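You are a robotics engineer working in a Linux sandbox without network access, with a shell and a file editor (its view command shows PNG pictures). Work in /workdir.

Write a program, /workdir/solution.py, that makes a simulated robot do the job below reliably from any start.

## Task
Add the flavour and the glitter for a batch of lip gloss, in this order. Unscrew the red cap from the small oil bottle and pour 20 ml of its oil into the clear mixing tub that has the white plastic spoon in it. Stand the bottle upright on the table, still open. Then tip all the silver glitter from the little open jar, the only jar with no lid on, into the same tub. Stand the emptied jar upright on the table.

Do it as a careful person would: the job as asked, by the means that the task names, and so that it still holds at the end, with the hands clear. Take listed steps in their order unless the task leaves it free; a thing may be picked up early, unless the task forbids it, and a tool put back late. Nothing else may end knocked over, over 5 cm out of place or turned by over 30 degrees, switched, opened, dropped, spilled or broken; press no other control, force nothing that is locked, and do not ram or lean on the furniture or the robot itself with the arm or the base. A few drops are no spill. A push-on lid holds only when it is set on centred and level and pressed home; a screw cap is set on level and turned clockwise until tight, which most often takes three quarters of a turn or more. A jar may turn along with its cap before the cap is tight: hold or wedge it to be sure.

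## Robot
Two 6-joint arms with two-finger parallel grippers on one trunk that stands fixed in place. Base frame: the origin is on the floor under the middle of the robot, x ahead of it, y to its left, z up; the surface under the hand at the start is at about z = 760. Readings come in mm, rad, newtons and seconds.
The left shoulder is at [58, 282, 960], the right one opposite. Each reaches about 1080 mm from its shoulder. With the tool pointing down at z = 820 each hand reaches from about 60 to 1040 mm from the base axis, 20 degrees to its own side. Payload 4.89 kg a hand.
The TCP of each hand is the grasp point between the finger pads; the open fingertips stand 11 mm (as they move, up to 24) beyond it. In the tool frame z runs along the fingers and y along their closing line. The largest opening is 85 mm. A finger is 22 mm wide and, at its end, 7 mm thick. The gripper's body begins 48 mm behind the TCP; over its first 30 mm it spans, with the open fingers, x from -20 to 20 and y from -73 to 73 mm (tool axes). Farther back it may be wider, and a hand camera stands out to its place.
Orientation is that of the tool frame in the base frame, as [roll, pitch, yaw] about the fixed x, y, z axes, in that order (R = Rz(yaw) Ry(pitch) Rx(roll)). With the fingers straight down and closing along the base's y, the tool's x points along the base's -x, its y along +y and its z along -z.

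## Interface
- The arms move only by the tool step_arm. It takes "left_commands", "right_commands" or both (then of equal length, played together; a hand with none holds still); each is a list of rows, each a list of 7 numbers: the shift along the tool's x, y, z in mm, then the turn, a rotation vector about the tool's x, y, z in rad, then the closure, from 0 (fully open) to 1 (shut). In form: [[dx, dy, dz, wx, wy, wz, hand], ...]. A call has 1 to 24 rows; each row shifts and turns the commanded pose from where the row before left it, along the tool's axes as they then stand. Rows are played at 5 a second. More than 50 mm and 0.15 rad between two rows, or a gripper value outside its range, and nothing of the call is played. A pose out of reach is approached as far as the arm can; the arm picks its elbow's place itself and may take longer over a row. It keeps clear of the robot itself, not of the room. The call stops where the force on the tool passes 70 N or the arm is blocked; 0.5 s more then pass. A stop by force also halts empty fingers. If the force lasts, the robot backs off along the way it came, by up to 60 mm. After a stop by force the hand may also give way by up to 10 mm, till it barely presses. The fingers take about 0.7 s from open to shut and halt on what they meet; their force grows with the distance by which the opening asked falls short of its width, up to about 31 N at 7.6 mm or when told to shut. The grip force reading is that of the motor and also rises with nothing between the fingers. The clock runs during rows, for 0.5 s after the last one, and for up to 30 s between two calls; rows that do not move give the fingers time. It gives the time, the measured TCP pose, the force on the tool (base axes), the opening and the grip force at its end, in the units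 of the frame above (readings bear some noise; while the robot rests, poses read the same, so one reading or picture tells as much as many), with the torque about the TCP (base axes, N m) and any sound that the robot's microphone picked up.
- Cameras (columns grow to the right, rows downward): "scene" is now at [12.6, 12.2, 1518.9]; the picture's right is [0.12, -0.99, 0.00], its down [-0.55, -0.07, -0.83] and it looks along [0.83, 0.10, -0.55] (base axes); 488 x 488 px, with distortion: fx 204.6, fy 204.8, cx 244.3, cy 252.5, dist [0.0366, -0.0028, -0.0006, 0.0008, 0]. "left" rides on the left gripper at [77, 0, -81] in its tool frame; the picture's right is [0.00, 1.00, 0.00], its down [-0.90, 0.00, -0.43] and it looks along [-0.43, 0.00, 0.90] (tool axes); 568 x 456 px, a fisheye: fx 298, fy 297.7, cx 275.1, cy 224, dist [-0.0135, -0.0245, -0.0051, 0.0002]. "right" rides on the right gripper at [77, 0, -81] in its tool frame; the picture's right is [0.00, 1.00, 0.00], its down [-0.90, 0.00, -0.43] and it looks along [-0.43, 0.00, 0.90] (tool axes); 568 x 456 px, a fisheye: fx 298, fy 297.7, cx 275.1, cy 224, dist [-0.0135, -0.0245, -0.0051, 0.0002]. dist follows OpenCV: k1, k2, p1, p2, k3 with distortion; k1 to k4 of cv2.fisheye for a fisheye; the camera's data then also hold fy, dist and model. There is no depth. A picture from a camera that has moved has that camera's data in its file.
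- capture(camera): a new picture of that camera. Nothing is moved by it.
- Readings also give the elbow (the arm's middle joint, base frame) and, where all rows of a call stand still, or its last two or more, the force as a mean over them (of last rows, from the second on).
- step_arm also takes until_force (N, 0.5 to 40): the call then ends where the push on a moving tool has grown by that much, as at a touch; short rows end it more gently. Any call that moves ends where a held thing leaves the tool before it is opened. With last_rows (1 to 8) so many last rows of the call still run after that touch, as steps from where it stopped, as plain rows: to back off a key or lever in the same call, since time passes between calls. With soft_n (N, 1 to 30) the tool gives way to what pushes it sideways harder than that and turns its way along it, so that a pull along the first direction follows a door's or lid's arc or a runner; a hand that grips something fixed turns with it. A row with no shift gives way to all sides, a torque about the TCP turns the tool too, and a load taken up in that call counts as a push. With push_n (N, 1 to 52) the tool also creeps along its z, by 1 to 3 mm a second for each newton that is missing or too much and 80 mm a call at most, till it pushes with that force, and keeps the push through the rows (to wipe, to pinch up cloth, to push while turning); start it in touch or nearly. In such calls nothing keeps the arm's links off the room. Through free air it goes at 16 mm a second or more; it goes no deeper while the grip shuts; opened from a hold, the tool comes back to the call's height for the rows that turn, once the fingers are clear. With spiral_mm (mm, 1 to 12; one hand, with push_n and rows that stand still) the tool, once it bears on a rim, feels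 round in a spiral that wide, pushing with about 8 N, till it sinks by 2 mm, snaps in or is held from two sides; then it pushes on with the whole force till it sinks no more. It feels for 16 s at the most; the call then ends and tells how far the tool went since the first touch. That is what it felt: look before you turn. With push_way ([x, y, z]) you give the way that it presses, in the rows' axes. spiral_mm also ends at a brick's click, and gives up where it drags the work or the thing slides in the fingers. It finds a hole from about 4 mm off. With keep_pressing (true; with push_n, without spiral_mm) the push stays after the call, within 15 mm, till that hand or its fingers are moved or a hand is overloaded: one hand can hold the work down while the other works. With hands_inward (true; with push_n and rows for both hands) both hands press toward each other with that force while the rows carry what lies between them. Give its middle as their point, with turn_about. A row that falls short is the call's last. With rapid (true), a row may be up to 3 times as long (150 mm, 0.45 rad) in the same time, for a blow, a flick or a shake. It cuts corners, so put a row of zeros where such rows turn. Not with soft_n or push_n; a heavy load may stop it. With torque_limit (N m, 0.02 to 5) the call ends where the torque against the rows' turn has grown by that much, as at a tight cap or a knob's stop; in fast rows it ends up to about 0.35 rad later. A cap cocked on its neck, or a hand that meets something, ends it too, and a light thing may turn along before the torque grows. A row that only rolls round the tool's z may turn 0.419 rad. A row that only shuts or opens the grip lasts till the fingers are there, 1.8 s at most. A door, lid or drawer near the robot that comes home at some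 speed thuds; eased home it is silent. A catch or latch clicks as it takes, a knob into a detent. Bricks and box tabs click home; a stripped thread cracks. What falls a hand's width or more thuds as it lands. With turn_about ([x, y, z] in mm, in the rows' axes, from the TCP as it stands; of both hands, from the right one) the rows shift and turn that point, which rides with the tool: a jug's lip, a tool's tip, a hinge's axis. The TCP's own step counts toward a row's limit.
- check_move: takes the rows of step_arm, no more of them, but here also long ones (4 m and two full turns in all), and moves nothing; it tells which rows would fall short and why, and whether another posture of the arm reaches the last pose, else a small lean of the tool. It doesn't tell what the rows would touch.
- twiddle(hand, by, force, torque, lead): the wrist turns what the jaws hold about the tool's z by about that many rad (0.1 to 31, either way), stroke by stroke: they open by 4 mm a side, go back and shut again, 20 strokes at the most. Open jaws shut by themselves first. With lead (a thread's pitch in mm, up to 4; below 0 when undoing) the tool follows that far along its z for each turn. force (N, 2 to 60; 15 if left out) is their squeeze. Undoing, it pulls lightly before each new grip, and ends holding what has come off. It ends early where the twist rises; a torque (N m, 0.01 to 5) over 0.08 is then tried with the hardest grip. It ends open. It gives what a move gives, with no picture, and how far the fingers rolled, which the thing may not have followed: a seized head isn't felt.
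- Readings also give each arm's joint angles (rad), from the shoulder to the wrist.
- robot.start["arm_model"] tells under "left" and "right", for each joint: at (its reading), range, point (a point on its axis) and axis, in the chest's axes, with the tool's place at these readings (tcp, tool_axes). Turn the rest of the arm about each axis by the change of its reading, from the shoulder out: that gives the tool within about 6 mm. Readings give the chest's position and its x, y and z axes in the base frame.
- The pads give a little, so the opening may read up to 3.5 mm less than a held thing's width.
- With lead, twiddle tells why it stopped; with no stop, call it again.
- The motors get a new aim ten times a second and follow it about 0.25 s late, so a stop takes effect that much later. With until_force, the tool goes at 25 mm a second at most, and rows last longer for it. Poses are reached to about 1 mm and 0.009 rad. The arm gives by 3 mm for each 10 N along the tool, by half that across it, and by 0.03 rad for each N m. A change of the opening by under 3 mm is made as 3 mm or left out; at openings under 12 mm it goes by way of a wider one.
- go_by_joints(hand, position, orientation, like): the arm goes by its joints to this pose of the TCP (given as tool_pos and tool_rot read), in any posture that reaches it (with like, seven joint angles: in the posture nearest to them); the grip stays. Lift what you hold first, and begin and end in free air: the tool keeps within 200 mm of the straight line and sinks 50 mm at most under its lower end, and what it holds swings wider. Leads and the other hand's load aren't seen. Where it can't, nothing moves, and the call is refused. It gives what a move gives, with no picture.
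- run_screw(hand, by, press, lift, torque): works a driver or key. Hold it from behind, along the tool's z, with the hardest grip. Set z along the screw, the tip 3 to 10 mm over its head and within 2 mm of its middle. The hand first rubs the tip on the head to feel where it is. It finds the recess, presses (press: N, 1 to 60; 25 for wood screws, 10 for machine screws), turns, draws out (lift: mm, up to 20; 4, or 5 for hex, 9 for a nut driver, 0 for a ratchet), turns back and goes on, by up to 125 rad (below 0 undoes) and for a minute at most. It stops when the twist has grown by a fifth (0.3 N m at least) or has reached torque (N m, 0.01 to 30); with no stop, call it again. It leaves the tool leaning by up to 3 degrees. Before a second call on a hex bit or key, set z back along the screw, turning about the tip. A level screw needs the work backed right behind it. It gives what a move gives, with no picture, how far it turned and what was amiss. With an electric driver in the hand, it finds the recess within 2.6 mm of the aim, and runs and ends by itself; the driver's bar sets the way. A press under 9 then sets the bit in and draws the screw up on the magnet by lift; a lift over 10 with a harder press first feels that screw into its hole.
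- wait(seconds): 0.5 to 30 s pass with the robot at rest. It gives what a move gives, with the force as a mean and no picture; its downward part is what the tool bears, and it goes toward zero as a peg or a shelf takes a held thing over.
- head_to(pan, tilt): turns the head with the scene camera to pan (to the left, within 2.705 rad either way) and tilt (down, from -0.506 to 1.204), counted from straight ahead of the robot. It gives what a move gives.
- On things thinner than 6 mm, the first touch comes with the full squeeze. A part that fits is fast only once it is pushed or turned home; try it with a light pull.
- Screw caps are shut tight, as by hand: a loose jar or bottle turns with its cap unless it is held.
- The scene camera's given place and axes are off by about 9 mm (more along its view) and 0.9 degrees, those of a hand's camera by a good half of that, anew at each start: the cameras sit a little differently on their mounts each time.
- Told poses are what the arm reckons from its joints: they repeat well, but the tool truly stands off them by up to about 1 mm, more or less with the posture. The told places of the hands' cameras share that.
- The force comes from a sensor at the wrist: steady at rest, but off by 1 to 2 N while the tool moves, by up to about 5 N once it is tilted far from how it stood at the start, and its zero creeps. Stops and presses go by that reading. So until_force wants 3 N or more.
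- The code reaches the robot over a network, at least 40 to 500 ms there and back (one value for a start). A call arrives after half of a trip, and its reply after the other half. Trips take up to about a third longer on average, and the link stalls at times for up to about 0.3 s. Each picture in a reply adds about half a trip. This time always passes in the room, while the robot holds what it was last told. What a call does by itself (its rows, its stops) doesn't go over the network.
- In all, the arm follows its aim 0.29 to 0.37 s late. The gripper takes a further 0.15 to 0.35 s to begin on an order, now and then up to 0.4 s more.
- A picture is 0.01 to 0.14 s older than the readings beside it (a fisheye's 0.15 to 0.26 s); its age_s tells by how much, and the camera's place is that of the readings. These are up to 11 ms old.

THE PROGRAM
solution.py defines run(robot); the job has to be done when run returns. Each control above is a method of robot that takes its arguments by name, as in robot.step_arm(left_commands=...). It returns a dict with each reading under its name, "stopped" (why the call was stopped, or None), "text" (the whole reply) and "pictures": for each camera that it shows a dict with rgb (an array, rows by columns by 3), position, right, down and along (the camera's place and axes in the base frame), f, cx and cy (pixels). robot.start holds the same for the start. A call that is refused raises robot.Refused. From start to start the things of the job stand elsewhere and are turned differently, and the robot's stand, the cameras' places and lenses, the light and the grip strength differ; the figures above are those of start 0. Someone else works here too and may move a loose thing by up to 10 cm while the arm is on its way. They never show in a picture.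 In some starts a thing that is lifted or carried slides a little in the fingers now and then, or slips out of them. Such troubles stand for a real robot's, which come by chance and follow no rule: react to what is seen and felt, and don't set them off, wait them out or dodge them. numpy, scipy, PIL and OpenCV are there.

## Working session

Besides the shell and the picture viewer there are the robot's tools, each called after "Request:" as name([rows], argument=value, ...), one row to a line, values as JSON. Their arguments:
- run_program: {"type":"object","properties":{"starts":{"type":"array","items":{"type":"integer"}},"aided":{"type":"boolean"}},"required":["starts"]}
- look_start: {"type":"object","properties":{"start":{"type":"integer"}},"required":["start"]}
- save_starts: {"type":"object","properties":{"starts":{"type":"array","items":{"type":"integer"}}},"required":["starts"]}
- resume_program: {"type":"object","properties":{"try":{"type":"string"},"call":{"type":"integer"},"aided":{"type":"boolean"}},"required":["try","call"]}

Start 0 reads:
time: 0.0
left_tool_pos: [544.3, 277.8, 1140.0]
left_tool_rot: [3.141, 0.0, 3.142]
left_force: [0.0, 0.0, 0.0]
left_wrist_torque: [0.0, 0.0, 0.0]
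left_grip_width: 85.1
left_grip_force: 0.0
left_joint angles: [0.016, -0.012, 0.0, 1.59, 1.578, 1.571, 0.016]
left_elbow: [54.8, 413.1, 1385.1]
right_tool_pos: [536.9, -161.1, 1180.1]
right_tool_rot: [-3.141, 0.0, 3.141]
right_force: [0.0, 0.0, 0.0]
right_wrist_torque: [0.0, 0.0, 0.0]
right_grip_width: 85.1
right_grip_force: 0.1
right_joint angles: [0.248, 0.084, 0.0, 1.388, 1.473, 1.571, 0.248]
right_elbow: [93.0, -404.0, 1382.9]
chest position: [-0.1, 0.1, 960.0]
chest axes: [[1.0, -0.0002, 0.0], [0.0002, 1.0, 0.0], [0.0, 0.0, 1.0]]
head pan, tilt: [0.122, 0.586]
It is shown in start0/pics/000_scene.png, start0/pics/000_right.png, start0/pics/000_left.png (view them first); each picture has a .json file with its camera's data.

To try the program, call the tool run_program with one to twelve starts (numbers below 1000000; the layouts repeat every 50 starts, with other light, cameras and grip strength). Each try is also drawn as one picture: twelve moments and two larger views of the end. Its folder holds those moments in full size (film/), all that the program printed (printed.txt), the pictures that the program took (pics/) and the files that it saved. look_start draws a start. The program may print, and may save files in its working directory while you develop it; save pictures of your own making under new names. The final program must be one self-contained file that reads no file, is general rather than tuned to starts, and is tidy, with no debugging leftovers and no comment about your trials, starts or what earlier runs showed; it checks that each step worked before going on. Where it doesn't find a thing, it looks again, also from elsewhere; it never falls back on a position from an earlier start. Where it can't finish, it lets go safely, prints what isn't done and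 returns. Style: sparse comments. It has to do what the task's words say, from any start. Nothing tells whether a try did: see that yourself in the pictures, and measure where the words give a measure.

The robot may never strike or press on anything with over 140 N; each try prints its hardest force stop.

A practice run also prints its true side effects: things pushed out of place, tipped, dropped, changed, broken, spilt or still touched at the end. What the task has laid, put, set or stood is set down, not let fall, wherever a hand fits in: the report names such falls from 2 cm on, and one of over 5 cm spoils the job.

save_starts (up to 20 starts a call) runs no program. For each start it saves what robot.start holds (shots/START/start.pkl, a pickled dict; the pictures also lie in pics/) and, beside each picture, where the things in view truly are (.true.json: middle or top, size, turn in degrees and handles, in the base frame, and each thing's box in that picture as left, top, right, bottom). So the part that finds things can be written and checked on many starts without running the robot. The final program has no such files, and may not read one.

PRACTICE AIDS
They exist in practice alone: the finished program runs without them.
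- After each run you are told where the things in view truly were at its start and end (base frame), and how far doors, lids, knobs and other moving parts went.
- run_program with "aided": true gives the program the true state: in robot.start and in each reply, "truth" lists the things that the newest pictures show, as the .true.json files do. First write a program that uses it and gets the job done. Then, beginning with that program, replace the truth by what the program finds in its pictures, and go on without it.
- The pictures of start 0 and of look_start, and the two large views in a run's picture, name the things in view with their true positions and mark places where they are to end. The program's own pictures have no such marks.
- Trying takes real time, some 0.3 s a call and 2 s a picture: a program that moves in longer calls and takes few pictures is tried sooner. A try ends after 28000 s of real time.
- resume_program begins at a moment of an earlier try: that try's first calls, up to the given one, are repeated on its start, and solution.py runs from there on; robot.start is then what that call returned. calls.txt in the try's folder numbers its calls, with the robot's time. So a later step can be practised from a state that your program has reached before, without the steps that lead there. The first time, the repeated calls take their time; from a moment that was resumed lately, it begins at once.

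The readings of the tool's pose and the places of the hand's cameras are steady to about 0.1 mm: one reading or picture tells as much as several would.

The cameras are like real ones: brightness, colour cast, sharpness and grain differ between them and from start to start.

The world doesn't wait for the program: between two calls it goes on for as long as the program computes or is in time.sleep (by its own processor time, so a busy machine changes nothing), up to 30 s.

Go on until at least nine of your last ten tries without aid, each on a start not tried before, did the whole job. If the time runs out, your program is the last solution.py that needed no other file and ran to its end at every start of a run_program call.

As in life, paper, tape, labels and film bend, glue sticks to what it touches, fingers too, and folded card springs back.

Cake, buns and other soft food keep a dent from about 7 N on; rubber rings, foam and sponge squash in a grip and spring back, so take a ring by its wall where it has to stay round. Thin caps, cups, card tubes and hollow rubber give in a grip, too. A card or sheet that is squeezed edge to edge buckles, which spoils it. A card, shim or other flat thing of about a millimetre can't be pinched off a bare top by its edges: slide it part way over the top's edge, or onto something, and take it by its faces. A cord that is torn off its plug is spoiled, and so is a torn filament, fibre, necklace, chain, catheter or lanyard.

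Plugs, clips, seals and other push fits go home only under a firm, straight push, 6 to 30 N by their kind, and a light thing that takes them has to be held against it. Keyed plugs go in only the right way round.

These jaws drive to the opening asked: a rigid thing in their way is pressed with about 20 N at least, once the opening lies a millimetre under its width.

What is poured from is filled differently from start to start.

```bash
cd /workdir; ls -laR . | head -50; cat start0/pics/*.json; nproc; free -g; python3 -V; pip list 2>/dev/null
```

```text
.:
total 16
drwxr-xr-x  4 agent agent 4096 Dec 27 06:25 .
drwxr-xr-x 22 root  root  4096 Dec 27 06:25 ..
drwxr-xr-x  2 agent agent 4096 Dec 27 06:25 pics
drwxr-xr-x  3 agent agent 4096 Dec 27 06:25 start0

./pics:
total 8
drwxr-xr-x 2 agent agent 4096 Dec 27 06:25 .
drwxr-xr-x 4 agent agent 4096 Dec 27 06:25 ..

./start0:
total 12
drwxr-xr-x 3 agent agent 4096 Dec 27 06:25 .
drwxr-xr-x 4 agent agent 4096 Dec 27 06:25 ..
drwxr-xr-x 2 agent agent 4096 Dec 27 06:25 pics

./start0/pics:
total 976
drwxr-xr-x 2 agent agent   4096 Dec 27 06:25 .
drwxr-xr-x 3 agent agent   4096 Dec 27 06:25 ..
-rw-r--r-- 1 agent agent    269 Jan  1  1970 000_left.json
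-rw-r--r-- 1 agent agent 322656 Jan  1  1970 000_left.png
-rw-r--r-- 1 agent agent    272 Jan  1  1970 000_right.json
-rw-r--r-- 1 agent agent 287783 Jan  1  1970 000_right.png
-rw-r--r-- 1 agent agent    271 Jan  1  1970 000_scene.json
-rw-r--r-- 1 agent agent 363572 Jan  1  1970 000_scene.png
{"position": [467.2, 278.3, 1220.9], "right": [0.0007, 1.0, 0.0], "down": [0.9023, -0.0006, 0.4311], "along": [0.4311, -0.0003, -0.9023], "f": 298.0, "cx": 275.1, "cy": 224.0, "fy": 297.7, "dist": [-0.0135, -0.0245, -0.0051, 0.0002], "model": "fisheye", "age_s": 0.191}{"position": [460.7, -160.6, 1261.0], "right": [-0.0005, 1.0, 0.0003], "down": [0.9022, 0.0004, 0.4312], "along": [0.4312, 0.0005, -0.9022], "f": 298.0, "cx": 275.1, "cy": 224.0, "fy": 297.7, "dist": [-0.0135, -0.0245, -0.0051, 0.0002], "model": "fisheye", "age_s": 0.159}{"position": [12.6, 12.2, 1518.9], "right": [0.1222, -0.9925, 0.0], "down": [-0.5499, -0.0677, -0.8325], "along": [0.8262, 0.1018, -0.554], "f": 204.6, "cx": 244.3, "cy": 252.5, "fy": 204.8, "dist": [0.0366, -0.0028, -0.0006, 0.0008, 0], "model": "radial", "age_s": 0.03}2
               total        used        free      shared  buff/cache   available
Mem:               3           0           3           0           0           3
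Swap:              0           0           0
Python 3.13.15
```

View /workdir/start0/pics/000_scene.png

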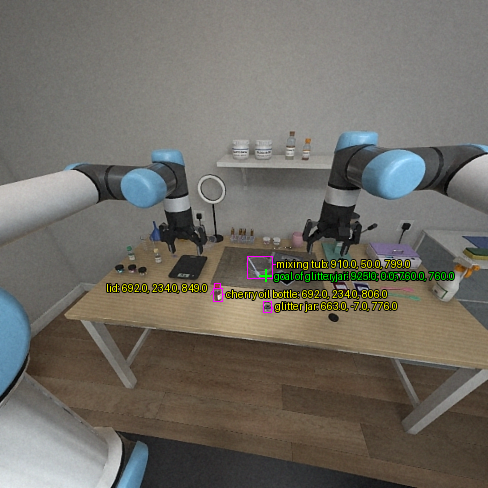

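View /workdir/start0/pics/000_right.png

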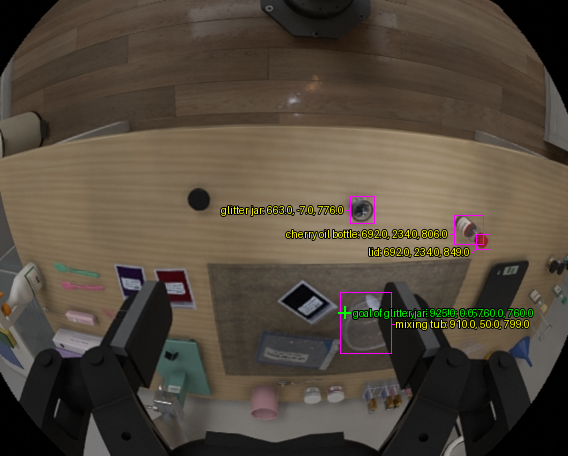

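View /workdir/start0/pics/000_left.png

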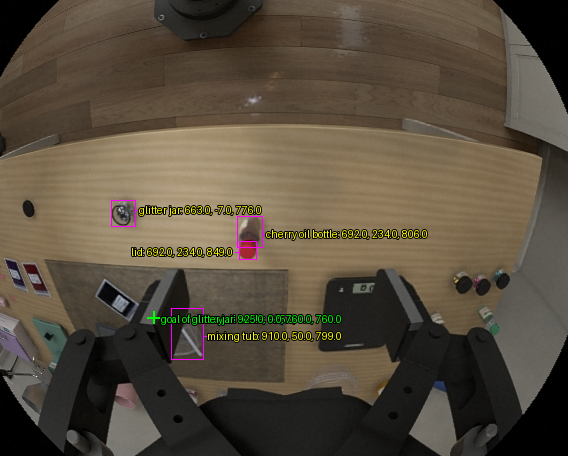

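Request:
save_starts(starts=[0,1,2,3,4,5,6,7,8,9,10,11,12,13,14,15,16,17,18,19])

```text
shots/0: start.pkl, pics/000_scene.true.json, pics/000_right.true.json, pics/000_left.true.json
shots/1: start.pkl, pics/000_scene.true.json, pics/000_right.true.json, pics/000_left.true.json
shots/2: start.pkl, pics/000_scene.true.json, pics/000_right.true.json, pics/000_left.true.json
shots/3: start.pkl, pics/000_scene.true.json, pics/000_right.true.json, pics/000_left.true.json
shots/4: start.pkl, pics/000_scene.true.json, pics/000_right.true.json, pics/000_left.true.json
shots/5: start.pkl, pics/000_scene.true.json, pics/000_right.true.json, pics/000_left.true.json
shots/6: start.pkl, pics/000_scene.true.json, pics/000_right.true.json, pics/000_left.true.json
shots/7: start.pkl, pics/000_scene.true.json, pics/000_right.true.json, pics/000_left.true.json
shots/8: start.pkl, pics/000_scene.true.json, pics/000_right.true.json, pics/000_left.true.json
shots/9: start.pkl, pics/000_scene.true.json, pics/000_right.true.json, pics/000_left.true.json
shots/10: start.pkl, pics/000_scene.true.json, pics/000_right.true.json, pics/000_left.true.json
shots/11: start.pkl, pics/000_scene.true.json, pics/000_right.true.json, pics/000_left.true.json
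shots/12: start.pkl, pics/000_scene.true.json, pics/000_right.true.json, pics/000_left.true.json
shots/13: start.pkl, pics/000_scene.true.json, pics/000_right.true.json, pics/000_left.true.json
shots/14: start.pkl, pics/000_scene.true.json, pics/000_right.true.json, pics/000_left.true.json
shots/15: start.pkl, pics/000_scene.true.json, pics/000_right.true.json, pics/000_left.true.json
shots/16: start.pkl, pics/000_scene.true.json, pics/000_right.true.json, pics/000_left.true.json
shots/17: start.pkl, pics/000_scene.true.json, pics/000_right.true.json, pics/000_left.true.json
shots/18: start.pkl, pics/000_scene.true.json, pics/000_right.true.json, pics/000_left.true.json
shots/19: start.pkl, pics/000_scene.true.json, pics/000_right.true.json, pics/000_left.true.json
```

Request:
look_start(start=1)

```text
time: 0.0
left_tool_pos: [505.1, 242.5, 1164.1]
left_tool_rot: [-3.142, 0.0, 3.141]
left_force: [0.0, 0.0, 0.0]
left_wrist_torque: [0.0, 0.0, 0.0]
left_grip_width: 85.2
left_grip_force: 0.1
left_joint angles: [0.096, -0.073, 0.0, 1.588, 1.513, 1.571, 0.094]
left_elbow: [27.9, 416.1, 1383.9]
right_tool_pos: [525.0, -197.7, 1145.2]
right_tool_rot: [-3.142, 0.0, 3.142]
right_force: [0.0, 0.0, 0.0]
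right_wrist_torque: [0.0, 0.0, 0.0]
right_grip_width: 85.2
right_grip_force: 0.0
right_joint angles: [0.183, 0.014, 0.0, 1.552, 1.566, 1.571, 0.183]
right_elbow: [64.1, -412.1, 1385.1]
chest position: [0.0, 0.2, 960.0]
chest axes: [[1.0, -0.0002, 0.0], [0.0002, 1.0, 0.0], [0.0, 0.0, 1.0]]
head pan, tilt: [-0.148, 0.634]
pictures: runs/002_start1/pics/000_scene.png, runs/002_start1/pics/000_right.png, runs/002_start1/pics/000_left.png
```

Request:
save_starts(starts=[20,21,22,23,24,25,26,27,28,29])

```text
shots/20: start.pkl, pics/000_scene.true.json, pics/000_right.true.json, pics/000_left.true.json
shots/21: start.pkl, pics/000_scene.true.json, pics/000_right.true.json, pics/000_left.true.json
shots/22: start.pkl, pics/000_scene.true.json, pics/000_right.true.json, pics/000_left.true.json
shots/23: start.pkl, pics/000_scene.true.json, pics/000_right.true.json, pics/000_left.true.json
shots/24: start.pkl, pics/000_scene.true.json, pics/000_right.true.json, pics/000_left.true.json
shots/25: start.pkl, pics/000_scene.true.json, pics/000_right.true.json, pics/000_left.true.json
shots/26: start.pkl, pics/000_scene.true.json, pics/000_right.true.json, pics/000_left.true.json
shots/27: start.pkl, pics/000_scene.true.json, pics/000_right.true.json, pics/000_left.true.json
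shots/28: start.pkl, pics/000_scene.true.json, pics/000_right.true.json, pics/000_left.true.json
shots/29: start.pkl, pics/000_scene.true.json, pics/000_right.true.json, pics/000_left.true.json
```

```bash
cd /workdir; ls shots/0 shots/0/pics; cat shots/0/pics/*.true.json; python3 -c "
import pickle
d=pickle.load(open('shots/0/start.pkl','rb'))
for k,v in d.items():
    if k=='pictures':
        for c,p in v.items(): print(c,{a:(b if a!='rgb' else b.shape) for a,b in p.items()})
    else: print(k,repr(v))
"; python3 -c "
import numpy, scipy, cv2, PIL; print(numpy.__version__, scipy.__version__, cv2.__version__, PIL.__version__)"; python3 -c "import matplotlib"; python3 -c "import sklearn"; python3 -c "import torch"; which gcc g++
```

```text
shots/0:
pics
start.pkl

shots/0/pics:
000_left.json
000_left.png
000_left.true.json
000_right.json
000_right.png
000_right.true.json
000_scene.json
000_scene.png
000_scene.true.json
{"time_s": 0.0, "things": [{"name": "cherry oil bottle", "centre": [692.0, 234.0, 806.0], "size": [36.0, 36.0, 93.0], "yaw": 11.0, "tilt": 0, "foot_top_z": [760.0, 853.0], "box": [237, 216, 262, 247]}, {"name": "mixing tub", "centre": [910.0, 50.0, 799.0], "size": [140.0, 151.0, 68.0], "yaw": -76.0, "tilt": 0, "foot_top_z": [765.0, 834.0], "box": [170, 308, 203, 359]}, {"name": "work table", "top": [925.0, 0.0, 760.0], "size": [1760.0, 780.0], "yaw": -90.0}, {"name": "glitter jar", "centre": [663.0, -7.0, 776.0], "size": [42.0, 42.0, 32.0], "yaw": -74.0, "tilt": 0, "foot_top_z": [760.0, 792.0], "box": [111, 200, 135, 226]}, {"name": "lid", "centre": [692.0, 234.0, 849.0], "size": [25.0, 25.0, 14.0], "yaw": 11.0, "tilt": 0, "foot_top_z": [842.0, 856.0], "box": [239, 241, 256, 259]}]}{"time_s": 0.0, "things": [{"name": "cherry oil bottle", "centre": [692.0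, 234.0, 806.0], "size": [36.0, 36.0, 93.0], "yaw": 11.0, "tilt": 0, "foot_top_z": [760.0, 853.0], "box": [454, 215, 483, 244]}, {"name": "mixing tub", "centre": [910.0, 50.0, 799.0], "size": [140.0, 151.0, 68.0], "yaw": -76.0, "tilt": 0, "foot_top_z": [765.0, 834.0], "box": [340, 292, 388, 353]}, {"name": "work table", "top": [925.0, 0.0, 760.0], "size": [1760.0, 780.0], "yaw": -90.0}, {"name": "glitter jar", "centre": [663.0, -7.0, 776.0], "size": [42.0, 42.0, 32.0], "yaw": -74.0, "tilt": 0, "foot_top_z": [760.0, 792.0], "box": [350, 196, 374, 223]}, {"name": "lid", "centre": [692.0, 234.0, 849.0], "size": [25.0, 25.0, 14.0], "yaw": 11.0, "tilt": 0, "foot_top_z": [842.0, 856.0], "box": [476, 234, 489, 249]}]}{"time_s": 0.0, "things": [{"name": "cherry oil bottle", "centre": [692.0, 234.0, 806.0], "size": [36.0, 36.0, 93.0], "yaw": 11.0, "tilt": 0, "foot_top_z": [760.0, 853.0], "box": [213, 288, 222, 301]}, {"name": "mixing tub", "centre": [910.0, 50.0, 799.0], "size": [140.0, 151.0, 68.0], "yaw": -76.0, "tilt": 0, "foot_top_z": [765.0, 834.0], "box": [247, 256, 271, 278]}, {"name": "work table", "top": [925.0, 0.0, 760.0], "size": [1760.0, 780.0], "yaw": -90.0}, {"name": "glitter jar", "centre": [663.0, -7.0, 776.0], "size": [42.0, 42.0, 32.0], "yaw": -74.0, "tilt": 0, "foot_top_z": [760.0, 792.0], "box": [263, 301, 271, 312]}, {"name": "lid", "centre": [692.0, 234.0, 849.0], "size": [25.0, 25.0, 14.0], "yaw": 11.0, "tilt": 0, "foot_top_z": [842.0, 856.0], "box": [214, 283, 220, 288]}]}stopped None
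text 'time: 0.0\nleft_tool_pos: [544.3, 277.8, 1140.0]\nleft_tool_rot: [3.141, 0.0, 3.142]\nleft_force: [0.0, 0.0, 0.0]\nleft_wrist_torque: [0.0, 0.0, 0.0]\nleft_grip_width: 85.1\nleft_grip_force: 0.0\nleft_joint angles: [0.016, -0.012, 0.0, 1.59, 1.578, 1.571, 0.016]\nleft_elbow: [54.8, 413.1, 1385.1]\nright_tool_pos: [536.9, -161.1, 1180.1]\nright_tool_rot: [-3.141, 0.0, 3.141]\nright_force: [0.0, 0.0, 0.0]\nright_wrist_torque: [0.0, 0.0, 0.0]\nright_grip_width: 85.1\nright_grip_force: 0.1\nright_joint angles: [0.248, 0.084, 0.0, 1.388, 1.473, 1.571, 0.248]\nright_elbow: [93.0, -404.0, 1382.9]\nchest position: [-0.1, 0.1, 960.0]\nchest axes: [[1.0, -0.0002, 0.0], [0.0002, 1.0, 0.0], [0.0, 0.0, 1.0]]\nhead pan, tilt: [0.122, 0.586]'
time 0.0
left_tool_pos [544.3, 277.8, 1140.0]
left_tool_rot [3.141, 0.0, 3.142]
left_force [0.0, 0.0, 0.0]
left_wrist_torque [0.0, 0.0, 0.0]
left_grip_width 85.1
left_grip_force 0.0
left_joint angles [0.016, -0.012, 0.0, 1.59, 1.578, 1.571, 0.016]
left_elbow [54.8, 413.1, 1385.1]
right_tool_pos [536.9, -161.1, 1180.1]
right_tool_rot [-3.141, 0.0, 3.141]
right_force [0.0, 0.0, 0.0]
right_wrist_torque [0.0, 0.0, 0.0]
right_grip_width 85.1
right_grip_force 0.1
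right_joint angles [0.248, 0.084, 0.0, 1.388, 1.473, 1.571, 0.248]
right_elbow [93.0, -404.0, 1382.9]
chest position [-0.1, 0.1, 960.0]
chest axes [[1.0, -0.0002, 0.0], [0.0002, 1.0, 0.0], [0.0, 0.0, 1.0]]
head pan, tilt [0.122, 0.586]
scene {'position': array([  12.6,   12.2, 1518.9]), 'right': array([ 0.1222, -0.9925,  0.    ]), 'down': array([-0.5499, -0.0677, -0.8325]), 'along': array([ 0.8262,  0.1018, -0.554 ]), 'f': 204.6, 'cx': 244.3, 'cy': 252.5, 'fy': 204.8, 'dist': array([ 0.0366, -0.0028, -0.0006,  0.0008,  0.    ]), 'model': 'radial', 'age_s': 0.03, 'rgb': (488, 488, 3)}
right {'position': array([ 460.7, -160.6, 1261. ]), 'right': array([-5.e-04,  1.e+00,  3.e-04]), 'down': array([9.022e-01, 4.000e-04, 4.312e-01]), 'along': array([ 4.312e-01,  5.000e-04, -9.022e-01]), 'f': 298.0, 'cx': 275.1, 'cy': 224.0, 'fy': 297.7, 'dist': array([-0.0135, -0.0245, -0.0051,  0.0002]), 'model': 'fisheye', 'age_s': 0.159, 'rgb': (456, 568, 3)}
left {'position': array([ 467.2,  278.3, 1220.9]), 'right': array([7.e-04, 1.e+00, 0.e+00]), 'down': array([ 9.023e-01, -6.000e-04,  4.311e-01]), 'along': array([ 4.311e-01, -3.000e-04, -9.023e-01]), 'f': 298.0, 'cx': 275.1, 'cy': 224.0, 'fy': 297.7, 'dist': array([-0.0135, -0.0245, -0.0051,  0.0002]), 'model': 'fisheye', 'age_s': 0.191, 'rgb': (456, 568, 3)}
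arm_model {'left': {'at': [0.01641, -0.01239, 0.0, 1.59069, 1.5783, 1.5701, 0.01623], 'range': [[-2.96706, 2.96706], [-1.65806, 1.95477], [0.0, 0.0], [0.03491, 2.86234], [-1.15192, 4.76475], [-2.96706, 2.96706], [-3.05433, 3.05433]], 'point': [[60.0, 420.0, 0.0], [57.7, 282.0, 0.0], [57.7, 282.0, 0.0], [54.6, 413.1, 425.0], [446.5, 406.7, 422.1], [444.5, 279.7, 422.1], [544.5, 278.0, 322.1]], 'axis': [[0.0, 0.0, -1.0], [0.0164, 0.9999, 0.0], [0.0, 0.0, 0.0], [0.0164, 0.9999, 0.0], [-0.0164, -0.9999, 0.0], [0.9999, -0.0164, 0.0001], [-0.0001, 0.0008, 1.0]], 'slides': [False, False, False, False, False, False, False], 'tcp': [544.5, 277.9, 180.0], 'tool_axes': [[-1.0, 0.0002, -0.0001], [0.0002, 1.0, -0.0008], [0.0001, -0.0008, -1.0]]}, 'right': {'at': [0.24836, 0.08447, 0.0, 1.38789, 1.47288, 1.57132, 0.24749], 'range': [[-2.96706, 2.96706], [-1.65806, 1.95477], [0.0, 0.0], [0.03491, 2.86234], [-1.15192, 4.76475], [-2.96706, 2.96706], [-3.05433, 3.05433]], 'point': [[60.0, -420.0, 0.0], [26.1, -286.2, 0.0], [26.1, -286.2, 0.0], [93.0, -404.4, 423.5], [471.2, -308.5, 462.0], [439.9, -185.4, 462.0], [536.9, -160.8, 362.1]], 'axis': [[0.0, 0.0, 1.0], [-0.2459, 0.9693, 0.0], [0.0, 0.0, 0.0], [-0.2459, 0.9693, 0.0], [0.2459, -0.9693, 0.0], [-0.9693, -0.2459, -0.0005], [0.0006, -0.0004, -1.0]], 'slides': [False, False, False, False, False, False, False], 'tcp': [537.0, -160.9, 220.0], 'tool_axes': [[-1.0, -0.001, -0.0006], [-0.001, 1.0, -0.0004], [0.0006, -0.0004, -1.0]]}}
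2.3.5 1.16.1 4.12.0 12.3.0Traceback (most recent call last):
  File "<string>", line 1, in <module>
    import matplotlib
ModuleNotFoundError: No module named 'matplotlib'
Traceback (most recent call last):
  File "<string>", line 1, in <module>
    import sklearn
ModuleNotFoundError: No module named 'sklearn'
Traceback (most recent call last):
  File "<string>", line 1, in <module>
    import torch
ModuleNotFoundError: No module named 'torch'
which: no gcc in (/usr/local/sbin:/usr/local/bin:/usr/sbin:/usr/bin:/sbin:/bin)
which: no g++ in (/usr/local/sbin:/usr/local/bin:/usr/sbin:/usr/bin:/sbin:/bin)
```

```bash
cd /workdir; python3 -c "
import json,pickle
for s in range(30):
    T={}
    for c in ['scene','left','right']:
        for t in json.load(open(f'shots/{s}/pics/000_{c}.true.json'))['things']:
            T[t['name']]=t
    d=pickle.load(open(f'shots/{s}/start.pkl','rb'))
    print(s, ' | '.join(f\"{n[:8]} {[int(x) for x in t.get('centre',t.get('top'))]} {[int(x) for x in t['size']]} {int(t['yaw'])}\" for n,t in sorted(T.items())), d['left_tool_pos'], d['right_tool_pos'])
"
python3 -c "
from PIL import Image
for name,c in [('L','left'),('R','right'),('S','scene')]:
    for k in range(3):
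        ims=[Image.open(f'shots/{s}/pics/000_{c}.png') for s in range(k*9,k*9+9)]
        w,h=ims[0].size
        M=Image.new('RGB',(w*3,h*3))
        for i,im in enumerate(ims): M.paste(im,((i%3)*w,(i//3)*h))
        M.save(f'pics/m_{name}{k}.png')
"
```

```text
0 cherry o [692, 234, 806] [36, 36, 93] 11 | glitter  [663, -7, 776] [42, 42, 32] -74 | lid [692, 234, 849] [25, 25, 14] 11 | mixing t [910, 50, 799] [140, 151, 68] -76 | work tab [925, 0, 760] [1760, 780] -90 [544.3, 277.8, 1140.0] [536.9, -161.1, 1180.1]
1 cherry o [753, -6, 806] [36, 36, 93] 82 | glitter  [677, -68, 776] [42, 42, 32] 121 | lid [753, -6, 849] [25, 25, 14] 82 | mixing t [910, 50, 799] [140, 151, 68] -76 | work tab [925, 0, 760] [1760, 780] -90 [505.1, 242.5, 1164.1] [525.0, -197.7, 1145.2]
2 cherry o [640, 288, 806] [36, 36, 93] -58 | glitter  [691, -179, 776] [42, 42, 32] -131 | lid [600, -300, 764] [42, 42, 8] -90 | mixing t [860, 50, 799] [140, 151, 68] -76 | work tab [875, 0, 760] [1760, 780] -90 [484.5, 281.4, 1128.3] [542.9, -139.5, 1132.4]
3 cherry o [767, 382, 806] [36, 36, 93] 177 | glitter  [667, -9, 776] [42, 42, 32] 123 | lid [767, 382, 849] [25, 25, 14] 177 | mixing t [910, 50, 799] [140, 151, 68] -76 | work tab [925, 0, 760] [1760, 780] -90 [519.3, 407.1, 1195.1] [540.7, -148.0, 1141.5]Traceback (most recent call last):
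  File "<string>", line 9, in <module>
    print(s, ' | '.join(f"{n[:8]} {[int(x) for x in t.get('centre',t.get('top'))]} {[int(x) for x in t['size']]} {int(t['yaw'])}" for n,t in sorted(T.items())), d['left_tool_pos'], d['right_tool_pos'])
             ~~~~~~~~~~^^^^^^^^^^^^^^^^^^^^^^^^^^^^^^^^^^^^^^^^^^^^^^^^^^^^^^^^^^^^^^^^^^^^^^^^^^^^^^^^^^^^^^^^^^^^^^^^^^^^^^^^^^^^^^^^^^^^^^^^^^^^^^^^^^^^^^^^
  File "<string>", line 9, in <genexpr>
    print(s, ' | '.join(f"{n[:8]} {[int(x) for x in t.get('centre',t.get('top'))]} {[int(x) for x in t['size']]} {int(t['yaw'])}" for n,t in sorted(T.items())), d['left_tool_pos'], d['right_tool_pos'])
                                                                                                     ~^^^^^^^^
KeyError: 'size'
```

View /workdir/pics/m_L0.png

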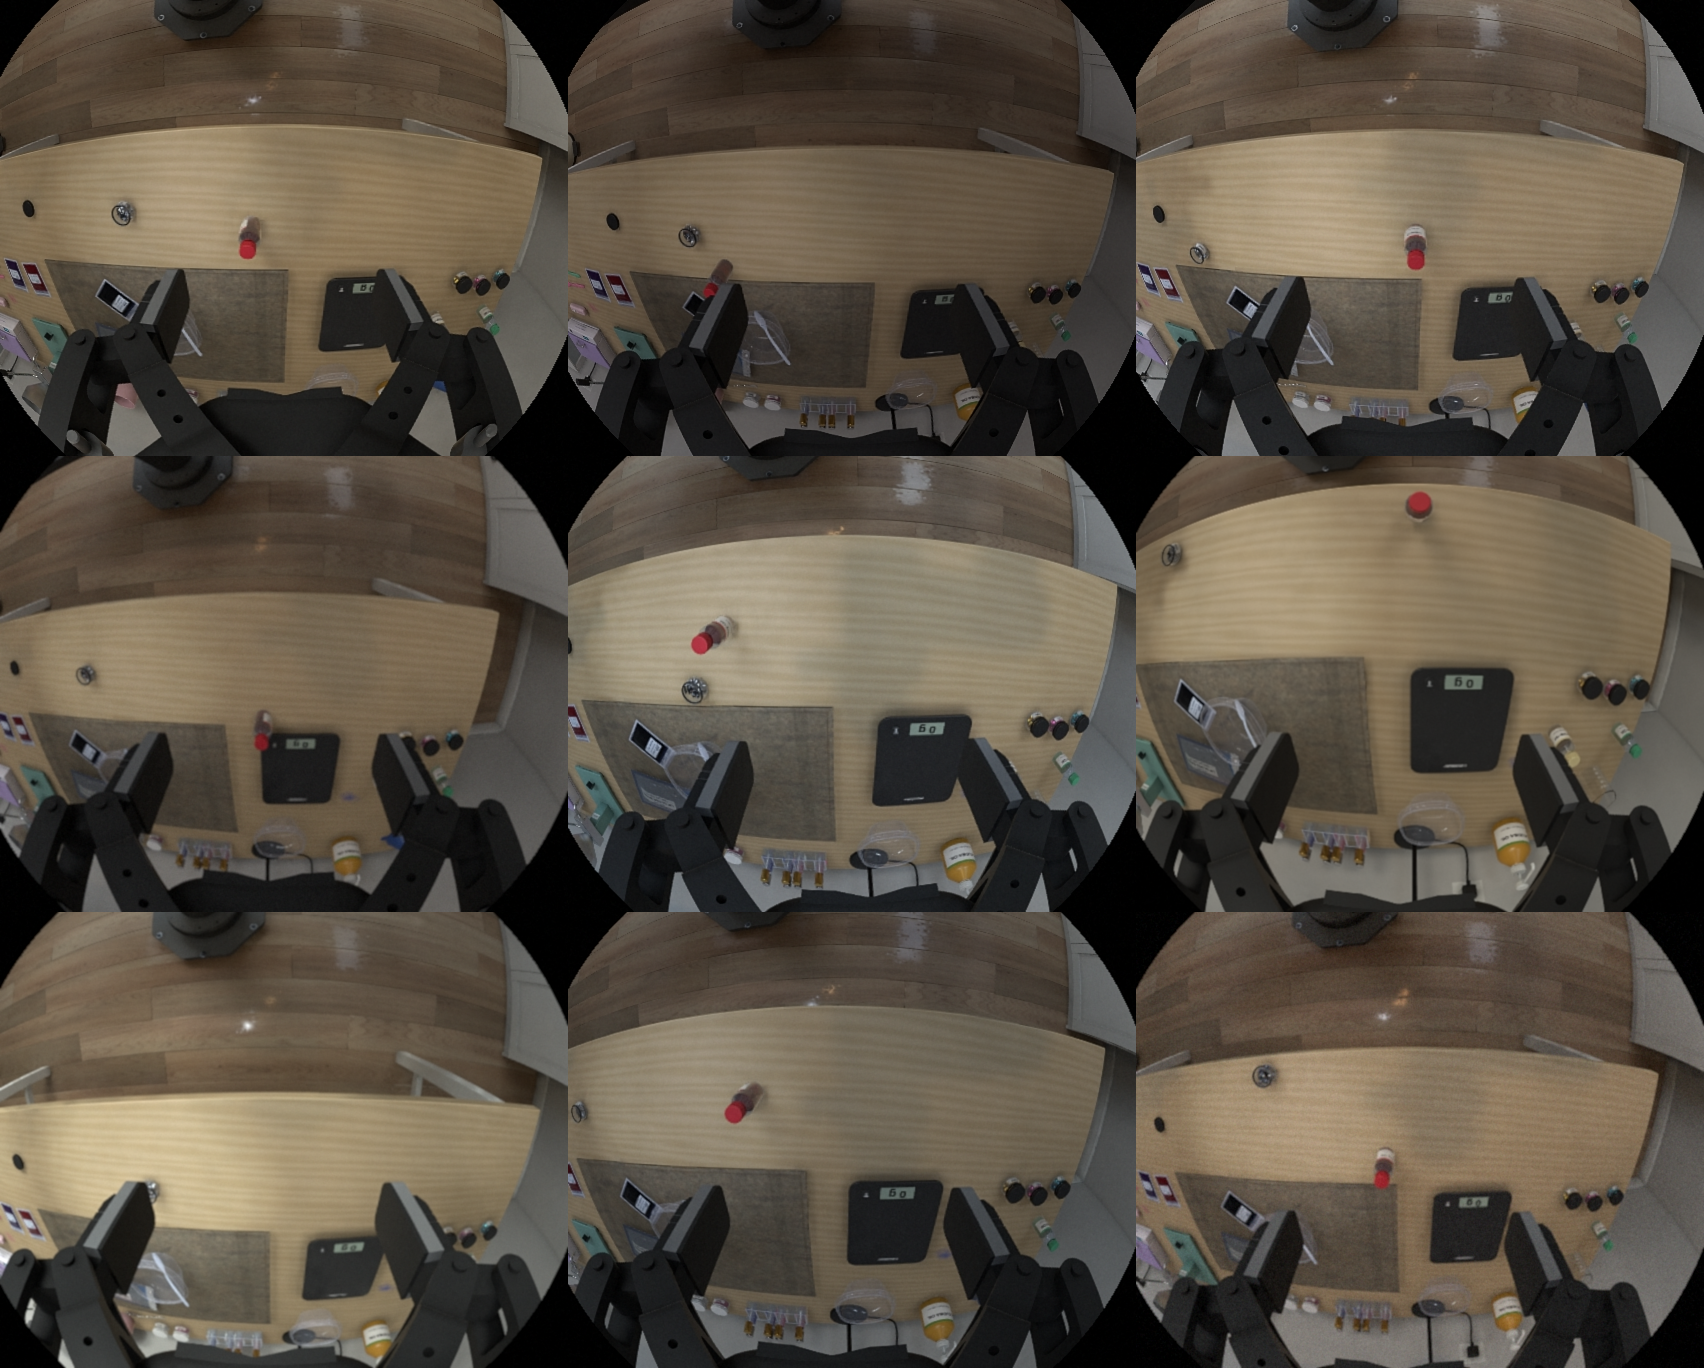

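```bash
cd /workdir; cat > tr.py <<'E'
import json,pickle,sys,os
def truth(s):
    T={}
    for c in ['scene','left','right']:
        for t in json.load(open(f'shots/{s}/pics/000_{c}.true.json'))['things']:
            T[t['name']+('B' if t['name']=='lid' and t['size'][0]>30 else '')]=t
    return T
if __name__=='__main__':
  for s in range(30):
    T=truth(s)
    d=pickle.load(open(f'shots/{s}/start.pkl','rb'))
    print(s, ' | '.join(f"{n[:4]} {[int(x) for x in t.get('centre',t.get('top',[]))]} {int(t.get('yaw',0))}" for n,t in sorted(T.items())), d['left_tool_pos'], d['right_tool_pos'])
E
python3 tr.py; grep -h -o '"name": "[a-z ]*"' shots/*/pics/*.true.json | sort | uniq -c; cat shots/4/pics/000_left.true.json; python3 -c "
import pickle,numpy as np
from scipy.spatial.transform import Rotation as Ro
for s in range(12):
    d=pickle.load(open(f'shots/{s}/start.pkl','rb'))
    for h in ['left','right']:
        p=d['pictures'][h]; R=Ro.from_euler('xyz',d[h+'_tool_rot']).as_matrix()
        print(s,h,np.round(R.T@(p['position']-d[h+'_tool_pos']),1),np.round(R.T@p['along'],3),np.round(R.T@p['right'],3),p['f'],p['cx'],p['cy'],p['dist'],p['rgb'].shape)
    p=d['pictures']['scene']; print(p['position'],p['f'],p['rgb'].shape, d['chest position'])
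"
```

```text
0 cher [692, 234, 806] 11 | glit [663, -7, 776] -74 | lid [692, 234, 849] 11 | mixi [910, 50, 799] -76 | work [925, 0, 760] -90 [544.3, 277.8, 1140.0] [536.9, -161.1, 1180.1]
1 cher [753, -6, 806] 82 | glit [677, -68, 776] 121 | lid [753, -6, 849] 82 | lidB [650, -300, 764] -90 | mixi [910, 50, 799] -76 | work [925, 0, 760] -90 [505.1, 242.5, 1164.1] [525.0, -197.7, 1145.2]
2 cher [640, 288, 806] -58 | glit [691, -179, 776] -131 | lid [640, 288, 849] -58 | lidB [600, -300, 764] -90 | mixi [860, 50, 799] -76 | work [875, 0, 760] -90 [484.5, 281.4, 1128.3] [542.9, -139.5, 1132.4]
3 cher [767, 382, 806] 177 | glit [667, -9, 776] 123 | lid [767, 382, 849] 177 | lidB [650, -300, 764] -90 | mixi [910, 50, 799] -76 | work [925, 0, 760] -90 [519.3, 407.1, 1195.1] [540.7, -148.0, 1141.5]
4 cher [647, 87, 806] -174 | glit [752, 16, 776] -23 | kitc [824, 355, 779] 0 | lid [647, 87, 849] -174 | lidB [650, -350, 764] -90 | mixi [910, 0, 799] -76 | work [925, -50, 760] -90 [618.2, 271.7, 1105.4] [538.4, -156.0, 1117.9]
5 cher [514, 336, 806] 21 | glit [517, -116, 776] -144 | kitc [860, 410, 769] -90 | kitc [774, 355, 779] 0 | lid [514, 336, 849] 21 | lidB [600, -350, 764] -90 | mixi [860, 0, 799] -76 | work [875, -50, 760] -90 [639.7, 325.1, 1125.0] [543.3, -138.4, 1151.6]
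6 cher [801, -38, 806] 178 | glit [741, 28, 776] 156 | lid [801, -38, 849] 178 | lidB [700, -350, 764] -90 | mixi [960, 0, 799] -76 | work [975, -50, 760] -90 [499.4, 254.2, 1114.6] [585.2, -239.4, 1142.4]
7 cher [698, 225, 806] -10 | glit [713, -207, 776] -77 | kitc [874, 405, 779] 0 | lid [698, 225, 849] -10 | lidB [700, -300, 764] -90 | mixi [960, 50, 799] -76 | work [975, 0, 760] -90 [636.6, 359.5, 1115.4] [538.7, -156.9, 1140.3]
8 cher [770, 231, 806] -132 | glit [604, 13, 776] 78 | lid [770, 231, 849] -132 | lidB [700, -350, 764] -90 | mixi [960, 0, 799] -76 | work [975, -50, 760] -90 [576.6, 274.0, 1184.3] [528.0, -186.9, 1107.3]
9 cher [530, -65, 806] -82 | glit [602, -241, 776] -119 | kitc [774, 355, 779] 0 | lid [530, -65, 849] -82 | lidB [600, -350, 764] -90 | mixi [860, 0, 799] -76 | work [875, -50, 760] -90 [518.3, 213.7, 1114.2] [513.3, -225.5, 1173.6]
10 cher [691, 181, 806] 105 | glit [661, -164, 776] 129 | kitc [824, 305, 779] 0 | lid [691, 181, 849] 105 | mixi [910, -50, 799] -76 | work [925, -100, 760] -90 [609.4, 304.8, 1128.9] [519.6, -211.0, 1188.6]
11 cher [695, 348, 806] -141 | glit [737, 88, 776] 134 | lid [695, 348, 849] -141 | mixi [910, 0, 799] -76 | work [925, -50, 760] -90 [545.4, 310.3, 1199.2] [469.2, -68.1, 1127.6]
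12 cher [620, 178, 806] 115 | glit [677, -193, 776] -126 | kitc [774, 355, 779] 0 | lid [620, 178, 849] 115 | mixi [860, 0, 799] -76 | work [875, -50, 760] -90 [588.7, 233.0, 1166.4] [528.5, -187.5, 1196.1]
13 cher [588, 161, 806] 128 | glit [715, -239, 776] -55 | lid [588, 161, 849] 128 | lidB [650, -350, 764] -90 | mixi [910, 0, 799] -76 | pigm [861, -431, 763] -86 | work [925, -50, 760] -90 [568.2, 285.3, 1150.0] [633.0, -274.0, 1119.2]
14 cher [648, -18, 806] 179 | glit [570, 52, 776] 145 | lid [648, -18, 849] 179 | lidB [600, -350, 764] -90 | mixi [860, 0, 799] -76 | work [875, -50, 760] -90 [525.8, 194.1, 1155.0] [518.2, -213.7, 1172.3]
15 cher [902, 286, 806] 16 | glit [783, -265, 776] -69 | mixi [960, 0, 799] -76 | work [975, -50, 760] -90 [509.3, 233.2, 1137.3] [540.2, -151.1, 1171.8]
16 cher [707, 275, 806] 93 | glit [750, -30, 776] 100 | lid [707, 275, 849] 93 | mixi [960, -50, 799] -76 | work [975, -100, 760] -90 [511.7, 314.0, 1151.2] [541.4, -143.1, 1136.7]
17 cher [648, 45, 806] -161 | glit [717, -108, 776] 29 | kitc [824, 355, 779] 0 | lid [648, 45, 849] -161 | lidB [650, -350, 764] -90 | mixi [910, 0, 799] -76 | work [925, -50, 760] -90 [552.2, 255.2, 1111.2] [614.8, -224.3, 1131.6]
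18 cher [825, 327, 806] -86 | glit [641, 37, 776] 171 | lid [825, 327, 849] -86 | lidB [650, -300, 764] -90 | mixi [910, 50, 799] -76 | work [925, 0, 760] -90 [547.5, 289.4, 1178.9] [540.3, -149.3, 1152.0]
19 cher [597, -127, 806] -99 | glit [719, -250, 776] -174 | lid [597, -127, 849] -99 | mixi [910, -50, 799] -76 | work [925, -100, 760] -90 [531.6, 178.0, 1132.8] [489.8, -272.0, 1192.1]
20 cher [728, 376, 806] 12 | glit [733, -51, 776] -165 | lid [728, 376, 849] 12 | mixi [910, 0, 799] -76 | work [925, -50, 760] -90 [569.1, 365.8, 1180.7] [452.2, -142.3, 1200.6]
21 cher [724, -50, 806] -164 | glit [631, 64, 776] 2 | lid [724, -50, 849] -164 | lidB [700, -350, 764] -90 | mixi [960, 0, 799] -76 | work [975, -50, 760] -90 [507.6, 237.5, 1190.8] [526.2, -192.4, 1137.4]
22 cher [603, -56, 806] -12 | glit [669, -74, 776] -166 | kitc [774, 305, 779] 0 | lid [603, -56, 849] -12 | lidB [600, -400, 764] -90 | mixi [860, -50, 799] -76 | pigm [839, -190, 768] -42 | work [875, -100, 760] -90 [572.7, 243.4, 1143.2] [628.1, -328.0, 1139.2]
23 cher [626, 363, 806] 179 | glit [626, -236, 776] 9 | lid [626, 363, 849] 179 | mixi [960, 0, 799] -76 | work [975, -50, 760] -90 [492.0, 268.9, 1205.2] [546.8, -122.5, 1149.4]
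24 cher [672, -82, 806] -178 | glit [590, 13, 776] -94 | lid [672, -82, 849] -178 | lidB [650, -350, 764] -90 | mixi [910, 0, 799] -76 | work [925, -50, 760] -90 [525.5, 195.3, 1150.7] [509.1, -234.8, 1154.5]
25 cher [673, -27, 806] -46 | glit [802, -257, 776] 114 | lid [673, -27, 849] -46 | lidB [700, -350, 764] -90 | mixi [960, 0, 799] -76 [520.1, 211.0, 1138.0] [618.4, -329.8, 1150.1]
26 cher [727, 300, 806] 88 | glit [708, -44, 776] 132 | kitc [824, 355, 779] 0 | lid [727, 300, 849] 88 | lidB [650, -350, 764] -90 | mixi [910, 0, 799] -76 | work [925, -50, 760] -90 [632.9, 333.1, 1140.3] [537.1, -159.4, 1151.0]
27 cher [694, 336, 806] 10 | glit [673, 14, 776] -23 | lid [694, 336, 849] 10 | mixi [960, -50, 799] -76 | work [975, -100, 760] -90 [556.5, 251.4, 1127.8] [460.9, -112.4, 1186.5]
28 cher [786, 75, 806] -63 | glit [706, -96, 776] -29 | lid [786, 75, 849] -63 | lidB [700, -400, 764] -90 | mixi [960, -50, 799] -76 | work [975, -100, 760] -90 [517.9, 214.8, 1109.5] [572.8, -302.7, 1114.5]
29 cher [706, 93, 806] -45 | glit [630, -39, 776] -67 | lid [706, 93, 849] -45 | lidB [600, -300, 764] -90 | mixi [860, 50, 799] -76 | work [875, 0, 760] -90 [481.0, 288.5, 1172.7] [540.5, -148.4, 1137.0]
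     90 "name": "cherry oil bottle"
     90 "name": "glitter jar"
     27 "name": "kitchen scale tare button"
      3 "name": "kitchen scale"
    147 "name": "lid"
     90 "name": "mixing tub"
      9 "name": "pigment pouch"
     87 "name": "work table"
{"time_s": 0.0, "things": [{"name": "cherry oil bottle", "centre": [647.0, 87.0, 806.0], "size": [36.0, 36.0, 93.0], "yaw": -174.0, "tilt": 0, "foot_top_z": [760.0, 853.0], "box": [130, 158, 169, 194]}, {"name": "mixing tub", "centre": [910.0, 0.0, 799.0], "size": [140.0, 151.0, 68.0], "yaw": -76.0, "tilt": 0, "foot_top_z": [765.0, 834.0], "box": [92, 281, 160, 350]}, {"name": "work table", "top": [925.0, -50.0, 760.0], "size": [1760.0, 780.0], "yaw": -90.0}, {"name": "glitter jar", "centre": [752.0, 16.0, 776.0], "size": [42.0, 42.0, 32.0], "yaw": -23.0, "tilt": 0, "foot_top_z": [760.0, 792.0], "box": [113, 220, 140, 249]}, {"name": "lid", "centre": [647.0, 87.0, 849.0], "size": [25.0, 25.0, 14.0], "yaw": -174.0, "tilt": 0, "foot_top_z": [842.0, 856.0], "box": [122, 177, 144, 200]}, {"name": "kitchen scale tare button", "centre": [824.0, 355.0, 779.0], "handles": [[824.0, 355.0, 781.0]], "moves": "slides", "axis": [0.0, 0.0, -1.0], "now": -0.0, "shut_open": [0.0, 2.0], "box": [323, 269, 333, 280]}, {"name": "lid", "centre": [650.0, -350.0, 764.0], "size": [42.0, 42.0, 8.0], "yaw": -90.0, "tilt": 0, "foot_top_z": [760.0, 768.0], "box": [-8, 178, 5, 200]}]}0 left [ 77.1   0.6 -80.9] [-0.431 -0.001  0.902] [-0.001  1.     0.001] 298.0 275.1 224.0 [-0.0135 -0.0245 -0.0051  0.0002] (456, 568, 3)
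0 right [ 76.2   0.4 -80.9] [-0.431  0.001  0.902] [ 0.001  1.    -0.001] 298.0 275.1 224.0 [-0.0135 -0.0245 -0.0051  0.0002] (456, 568, 3)
[  12.6   12.2 1518.9] 204.6 (488, 488, 3) [-0.1, 0.1, 960.0]
1 left [ 76.1   0.2 -81.7] [-0.43  -0.002  0.903] [-0.001  1.     0.002] 298.0 275.1 224.0 [-0.0135 -0.0245 -0.0051  0.0002] (456, 568, 3)
1 right [ 77.3  -0.4 -80.9] [-0.431 -0.002  0.902] [-0.001  1.     0.002] 298.0 275.1 224.0 [-0.0135 -0.0245 -0.0051  0.0002] (456, 568, 3)
[  10.6  -14.4 1514.3] 210.9 (488, 488, 3) [0.0, 0.2, 960.0]
2 left [ 76.3  -0.1 -81.6] [-0.431  0.     0.902] [0. 1. 0.] 298.0 275.1 224.0 [-0.0135 -0.0245 -0.0051  0.0002] (456, 568, 3)
2 right [ 76.9  -0.7 -80.9] [-0.431 -0.     0.902] [-0.  1. -0.] 298.0 275.1 224.0 [-0.0135 -0.0245 -0.0051  0.0002] (456, 568, 3)
[   8.8    6.9 1508.6] 239.0 (488, 488, 3) [-0.1, 0.1, 960.2]
3 left [ 77.    0.5 -81.5] [-0.43   0.001  0.903] [ 0.     1.    -0.001] 298.0 275.1 224.0 [-0.0135 -0.0245 -0.0051  0.0002] (456, 568, 3)
3 right [ 76.4  -0.5 -81.1] [-0.43   0.002  0.903] [ 0.001  1.    -0.002] 298.0 275.1 224.0 [-0.0135 -0.0245 -0.0051  0.0002] (456, 568, 3)
[   9.3    3.  1509.4] 228.3 (488, 488, 3) [0.1, 0.1, 959.9]
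4 left [ 77.4  -0.5 -81.6] [-0.431 -0.001  0.902] [0.002 1.    0.002] 298.0 275.1 224.0 [-0.0135 -0.0245 -0.0051  0.0002] (456, 568, 3)
4 right [ 77.3   0.6 -80.7] [-0.431  0.     0.903] [0.002 1.    0.001] 298.0 275.1 224.0 [-0.0135 -0.0245 -0.0051  0.0002] (456, 568, 3)
[   2.1  -15.7 1498.6] 234.6 (488, 488, 3) [-0.0, 0.0, 959.9]
5 left [ 77.5  -0.4 -81.3] [-0.431 -0.     0.902] [-0.  1. -0.] 298.0 275.1 224.0 [-0.0135 -0.0245 -0.0051  0.0002] (456, 568, 3)
5 right [ 77.    0.6 -80.7] [-0.431  0.     0.902] [-0.001  1.    -0.   ] 298.0 275.1 224.0 [-0.0135 -0.0245 -0.0051  0.0002] (456, 568, 3)
[ -14.4   33.5 1484.7] 186.2 (488, 488, 3) [-0.0, -0.0, 959.8]
6 left [ 76.2  -0.2 -81.4] [-0.43   0.001  0.903] [ 0.002  1.    -0.   ] 298.0 275.1 224.0 [-0.0135 -0.0245 -0.0051  0.0002] (456, 568, 3)
6 right [ 77.5  -0.3 -80.7] [-0.431  0.001  0.902] [ 0.001  1.    -0.   ] 298.0 275.1 224.0 [-0.0135 -0.0245 -0.0051  0.0002] (456, 568, 3)
[   8.6   27.  1516.2] 187.9 (488, 488, 3) [-0.0, 0.0, 960.0]
7 left [ 76.8   0.1 -81.4] [-0.432  0.001  0.902] [ 0.001  1.    -0.   ] 298.0 275.1 224.0 [-0.0135 -0.0245 -0.0051  0.0002] (456, 568, 3)
7 right [ 77.1  -0.8 -81.2] [-0.432  0.001  0.902] [ 0.001  1.    -0.001] 298.0 275.1 224.0 [-0.0135 -0.0245 -0.0051  0.0002] (456, 568, 3)
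[  14.5    2.5 1522. ] 243.1 (488, 488, 3) [-0.1, 0.0, 959.8]
8 left [ 76.4   0.7 -81.7] [-0.43   0.     0.903] [-0.002  1.    -0.001] 298.0 275.1 224.0 [-0.0135 -0.0245 -0.0051  0.0002] (456, 568, 3)
8 right [ 76.5  -0.6 -81. ] [-0.43   0.001  0.903] [-0.     1.    -0.001] 298.0 275.1 224.0 [-0.0135 -0.0245 -0.0051  0.0002] (456, 568, 3)
[  -4.8   17.3 1489.5] 181.2 (488, 488, 3) [0.1, -0.0, 959.9]
9 left [ 76.4   0.2 -81.2] [-0.43  -0.001  0.903] [-0.     1.     0.001] 298.0 275.1 224.0 [-0.0135 -0.0245 -0.0051  0.0002] (456, 568, 3)
9 right [ 77.3  -0.7 -81.3] [-0.43   0.     0.903] [-0.001  1.    -0.001] 298.0 275.1 224.0 [-0.0135 -0.0245 -0.0051  0.0002] (456, 568, 3)
[  -6.1   32.8 1493.8] 184.8 (488, 488, 3) [-0.0, -0.0, 960.1]
10 left [ 76.8   0.3 -81.4] [-0.431  0.001  0.902] [ 0.     1.    -0.001] 298.0 275.1 224.0 [-0.0135 -0.0245 -0.0051  0.0002] (456, 568, 3)
10 right [ 76.8  -0.5 -81. ] [-0.431 -0.     0.902] [-0.001  1.    -0.   ] 298.0 275.1 224.0 [-0.0135 -0.0245 -0.0051  0.0002] (456, 568, 3)
[  -4.4   29.4 1494.4] 250.2 (488, 488, 3) [0.1, 0.1, 960.0]
11 left [ 77.1  -0.6 -81.8] [-0.429  0.002  0.903] [ 0.003  1.    -0.001] 298.0 275.1 224.0 [-0.0135 -0.0245 -0.0051  0.0002] (456, 568, 3)
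11 right [ 77.2   0.1 -80.6] [-0.43   0.002  0.903] [ 0.003  1.    -0.001] 298.0 275.1 224.0 [-0.0135 -0.0245 -0.0051  0.0002] (456, 568, 3)
[1.1400e+01 1.5000e+00 1.5137e+03] 228.4 (488, 488, 3) [0.1, 0.1, 960.0]
```

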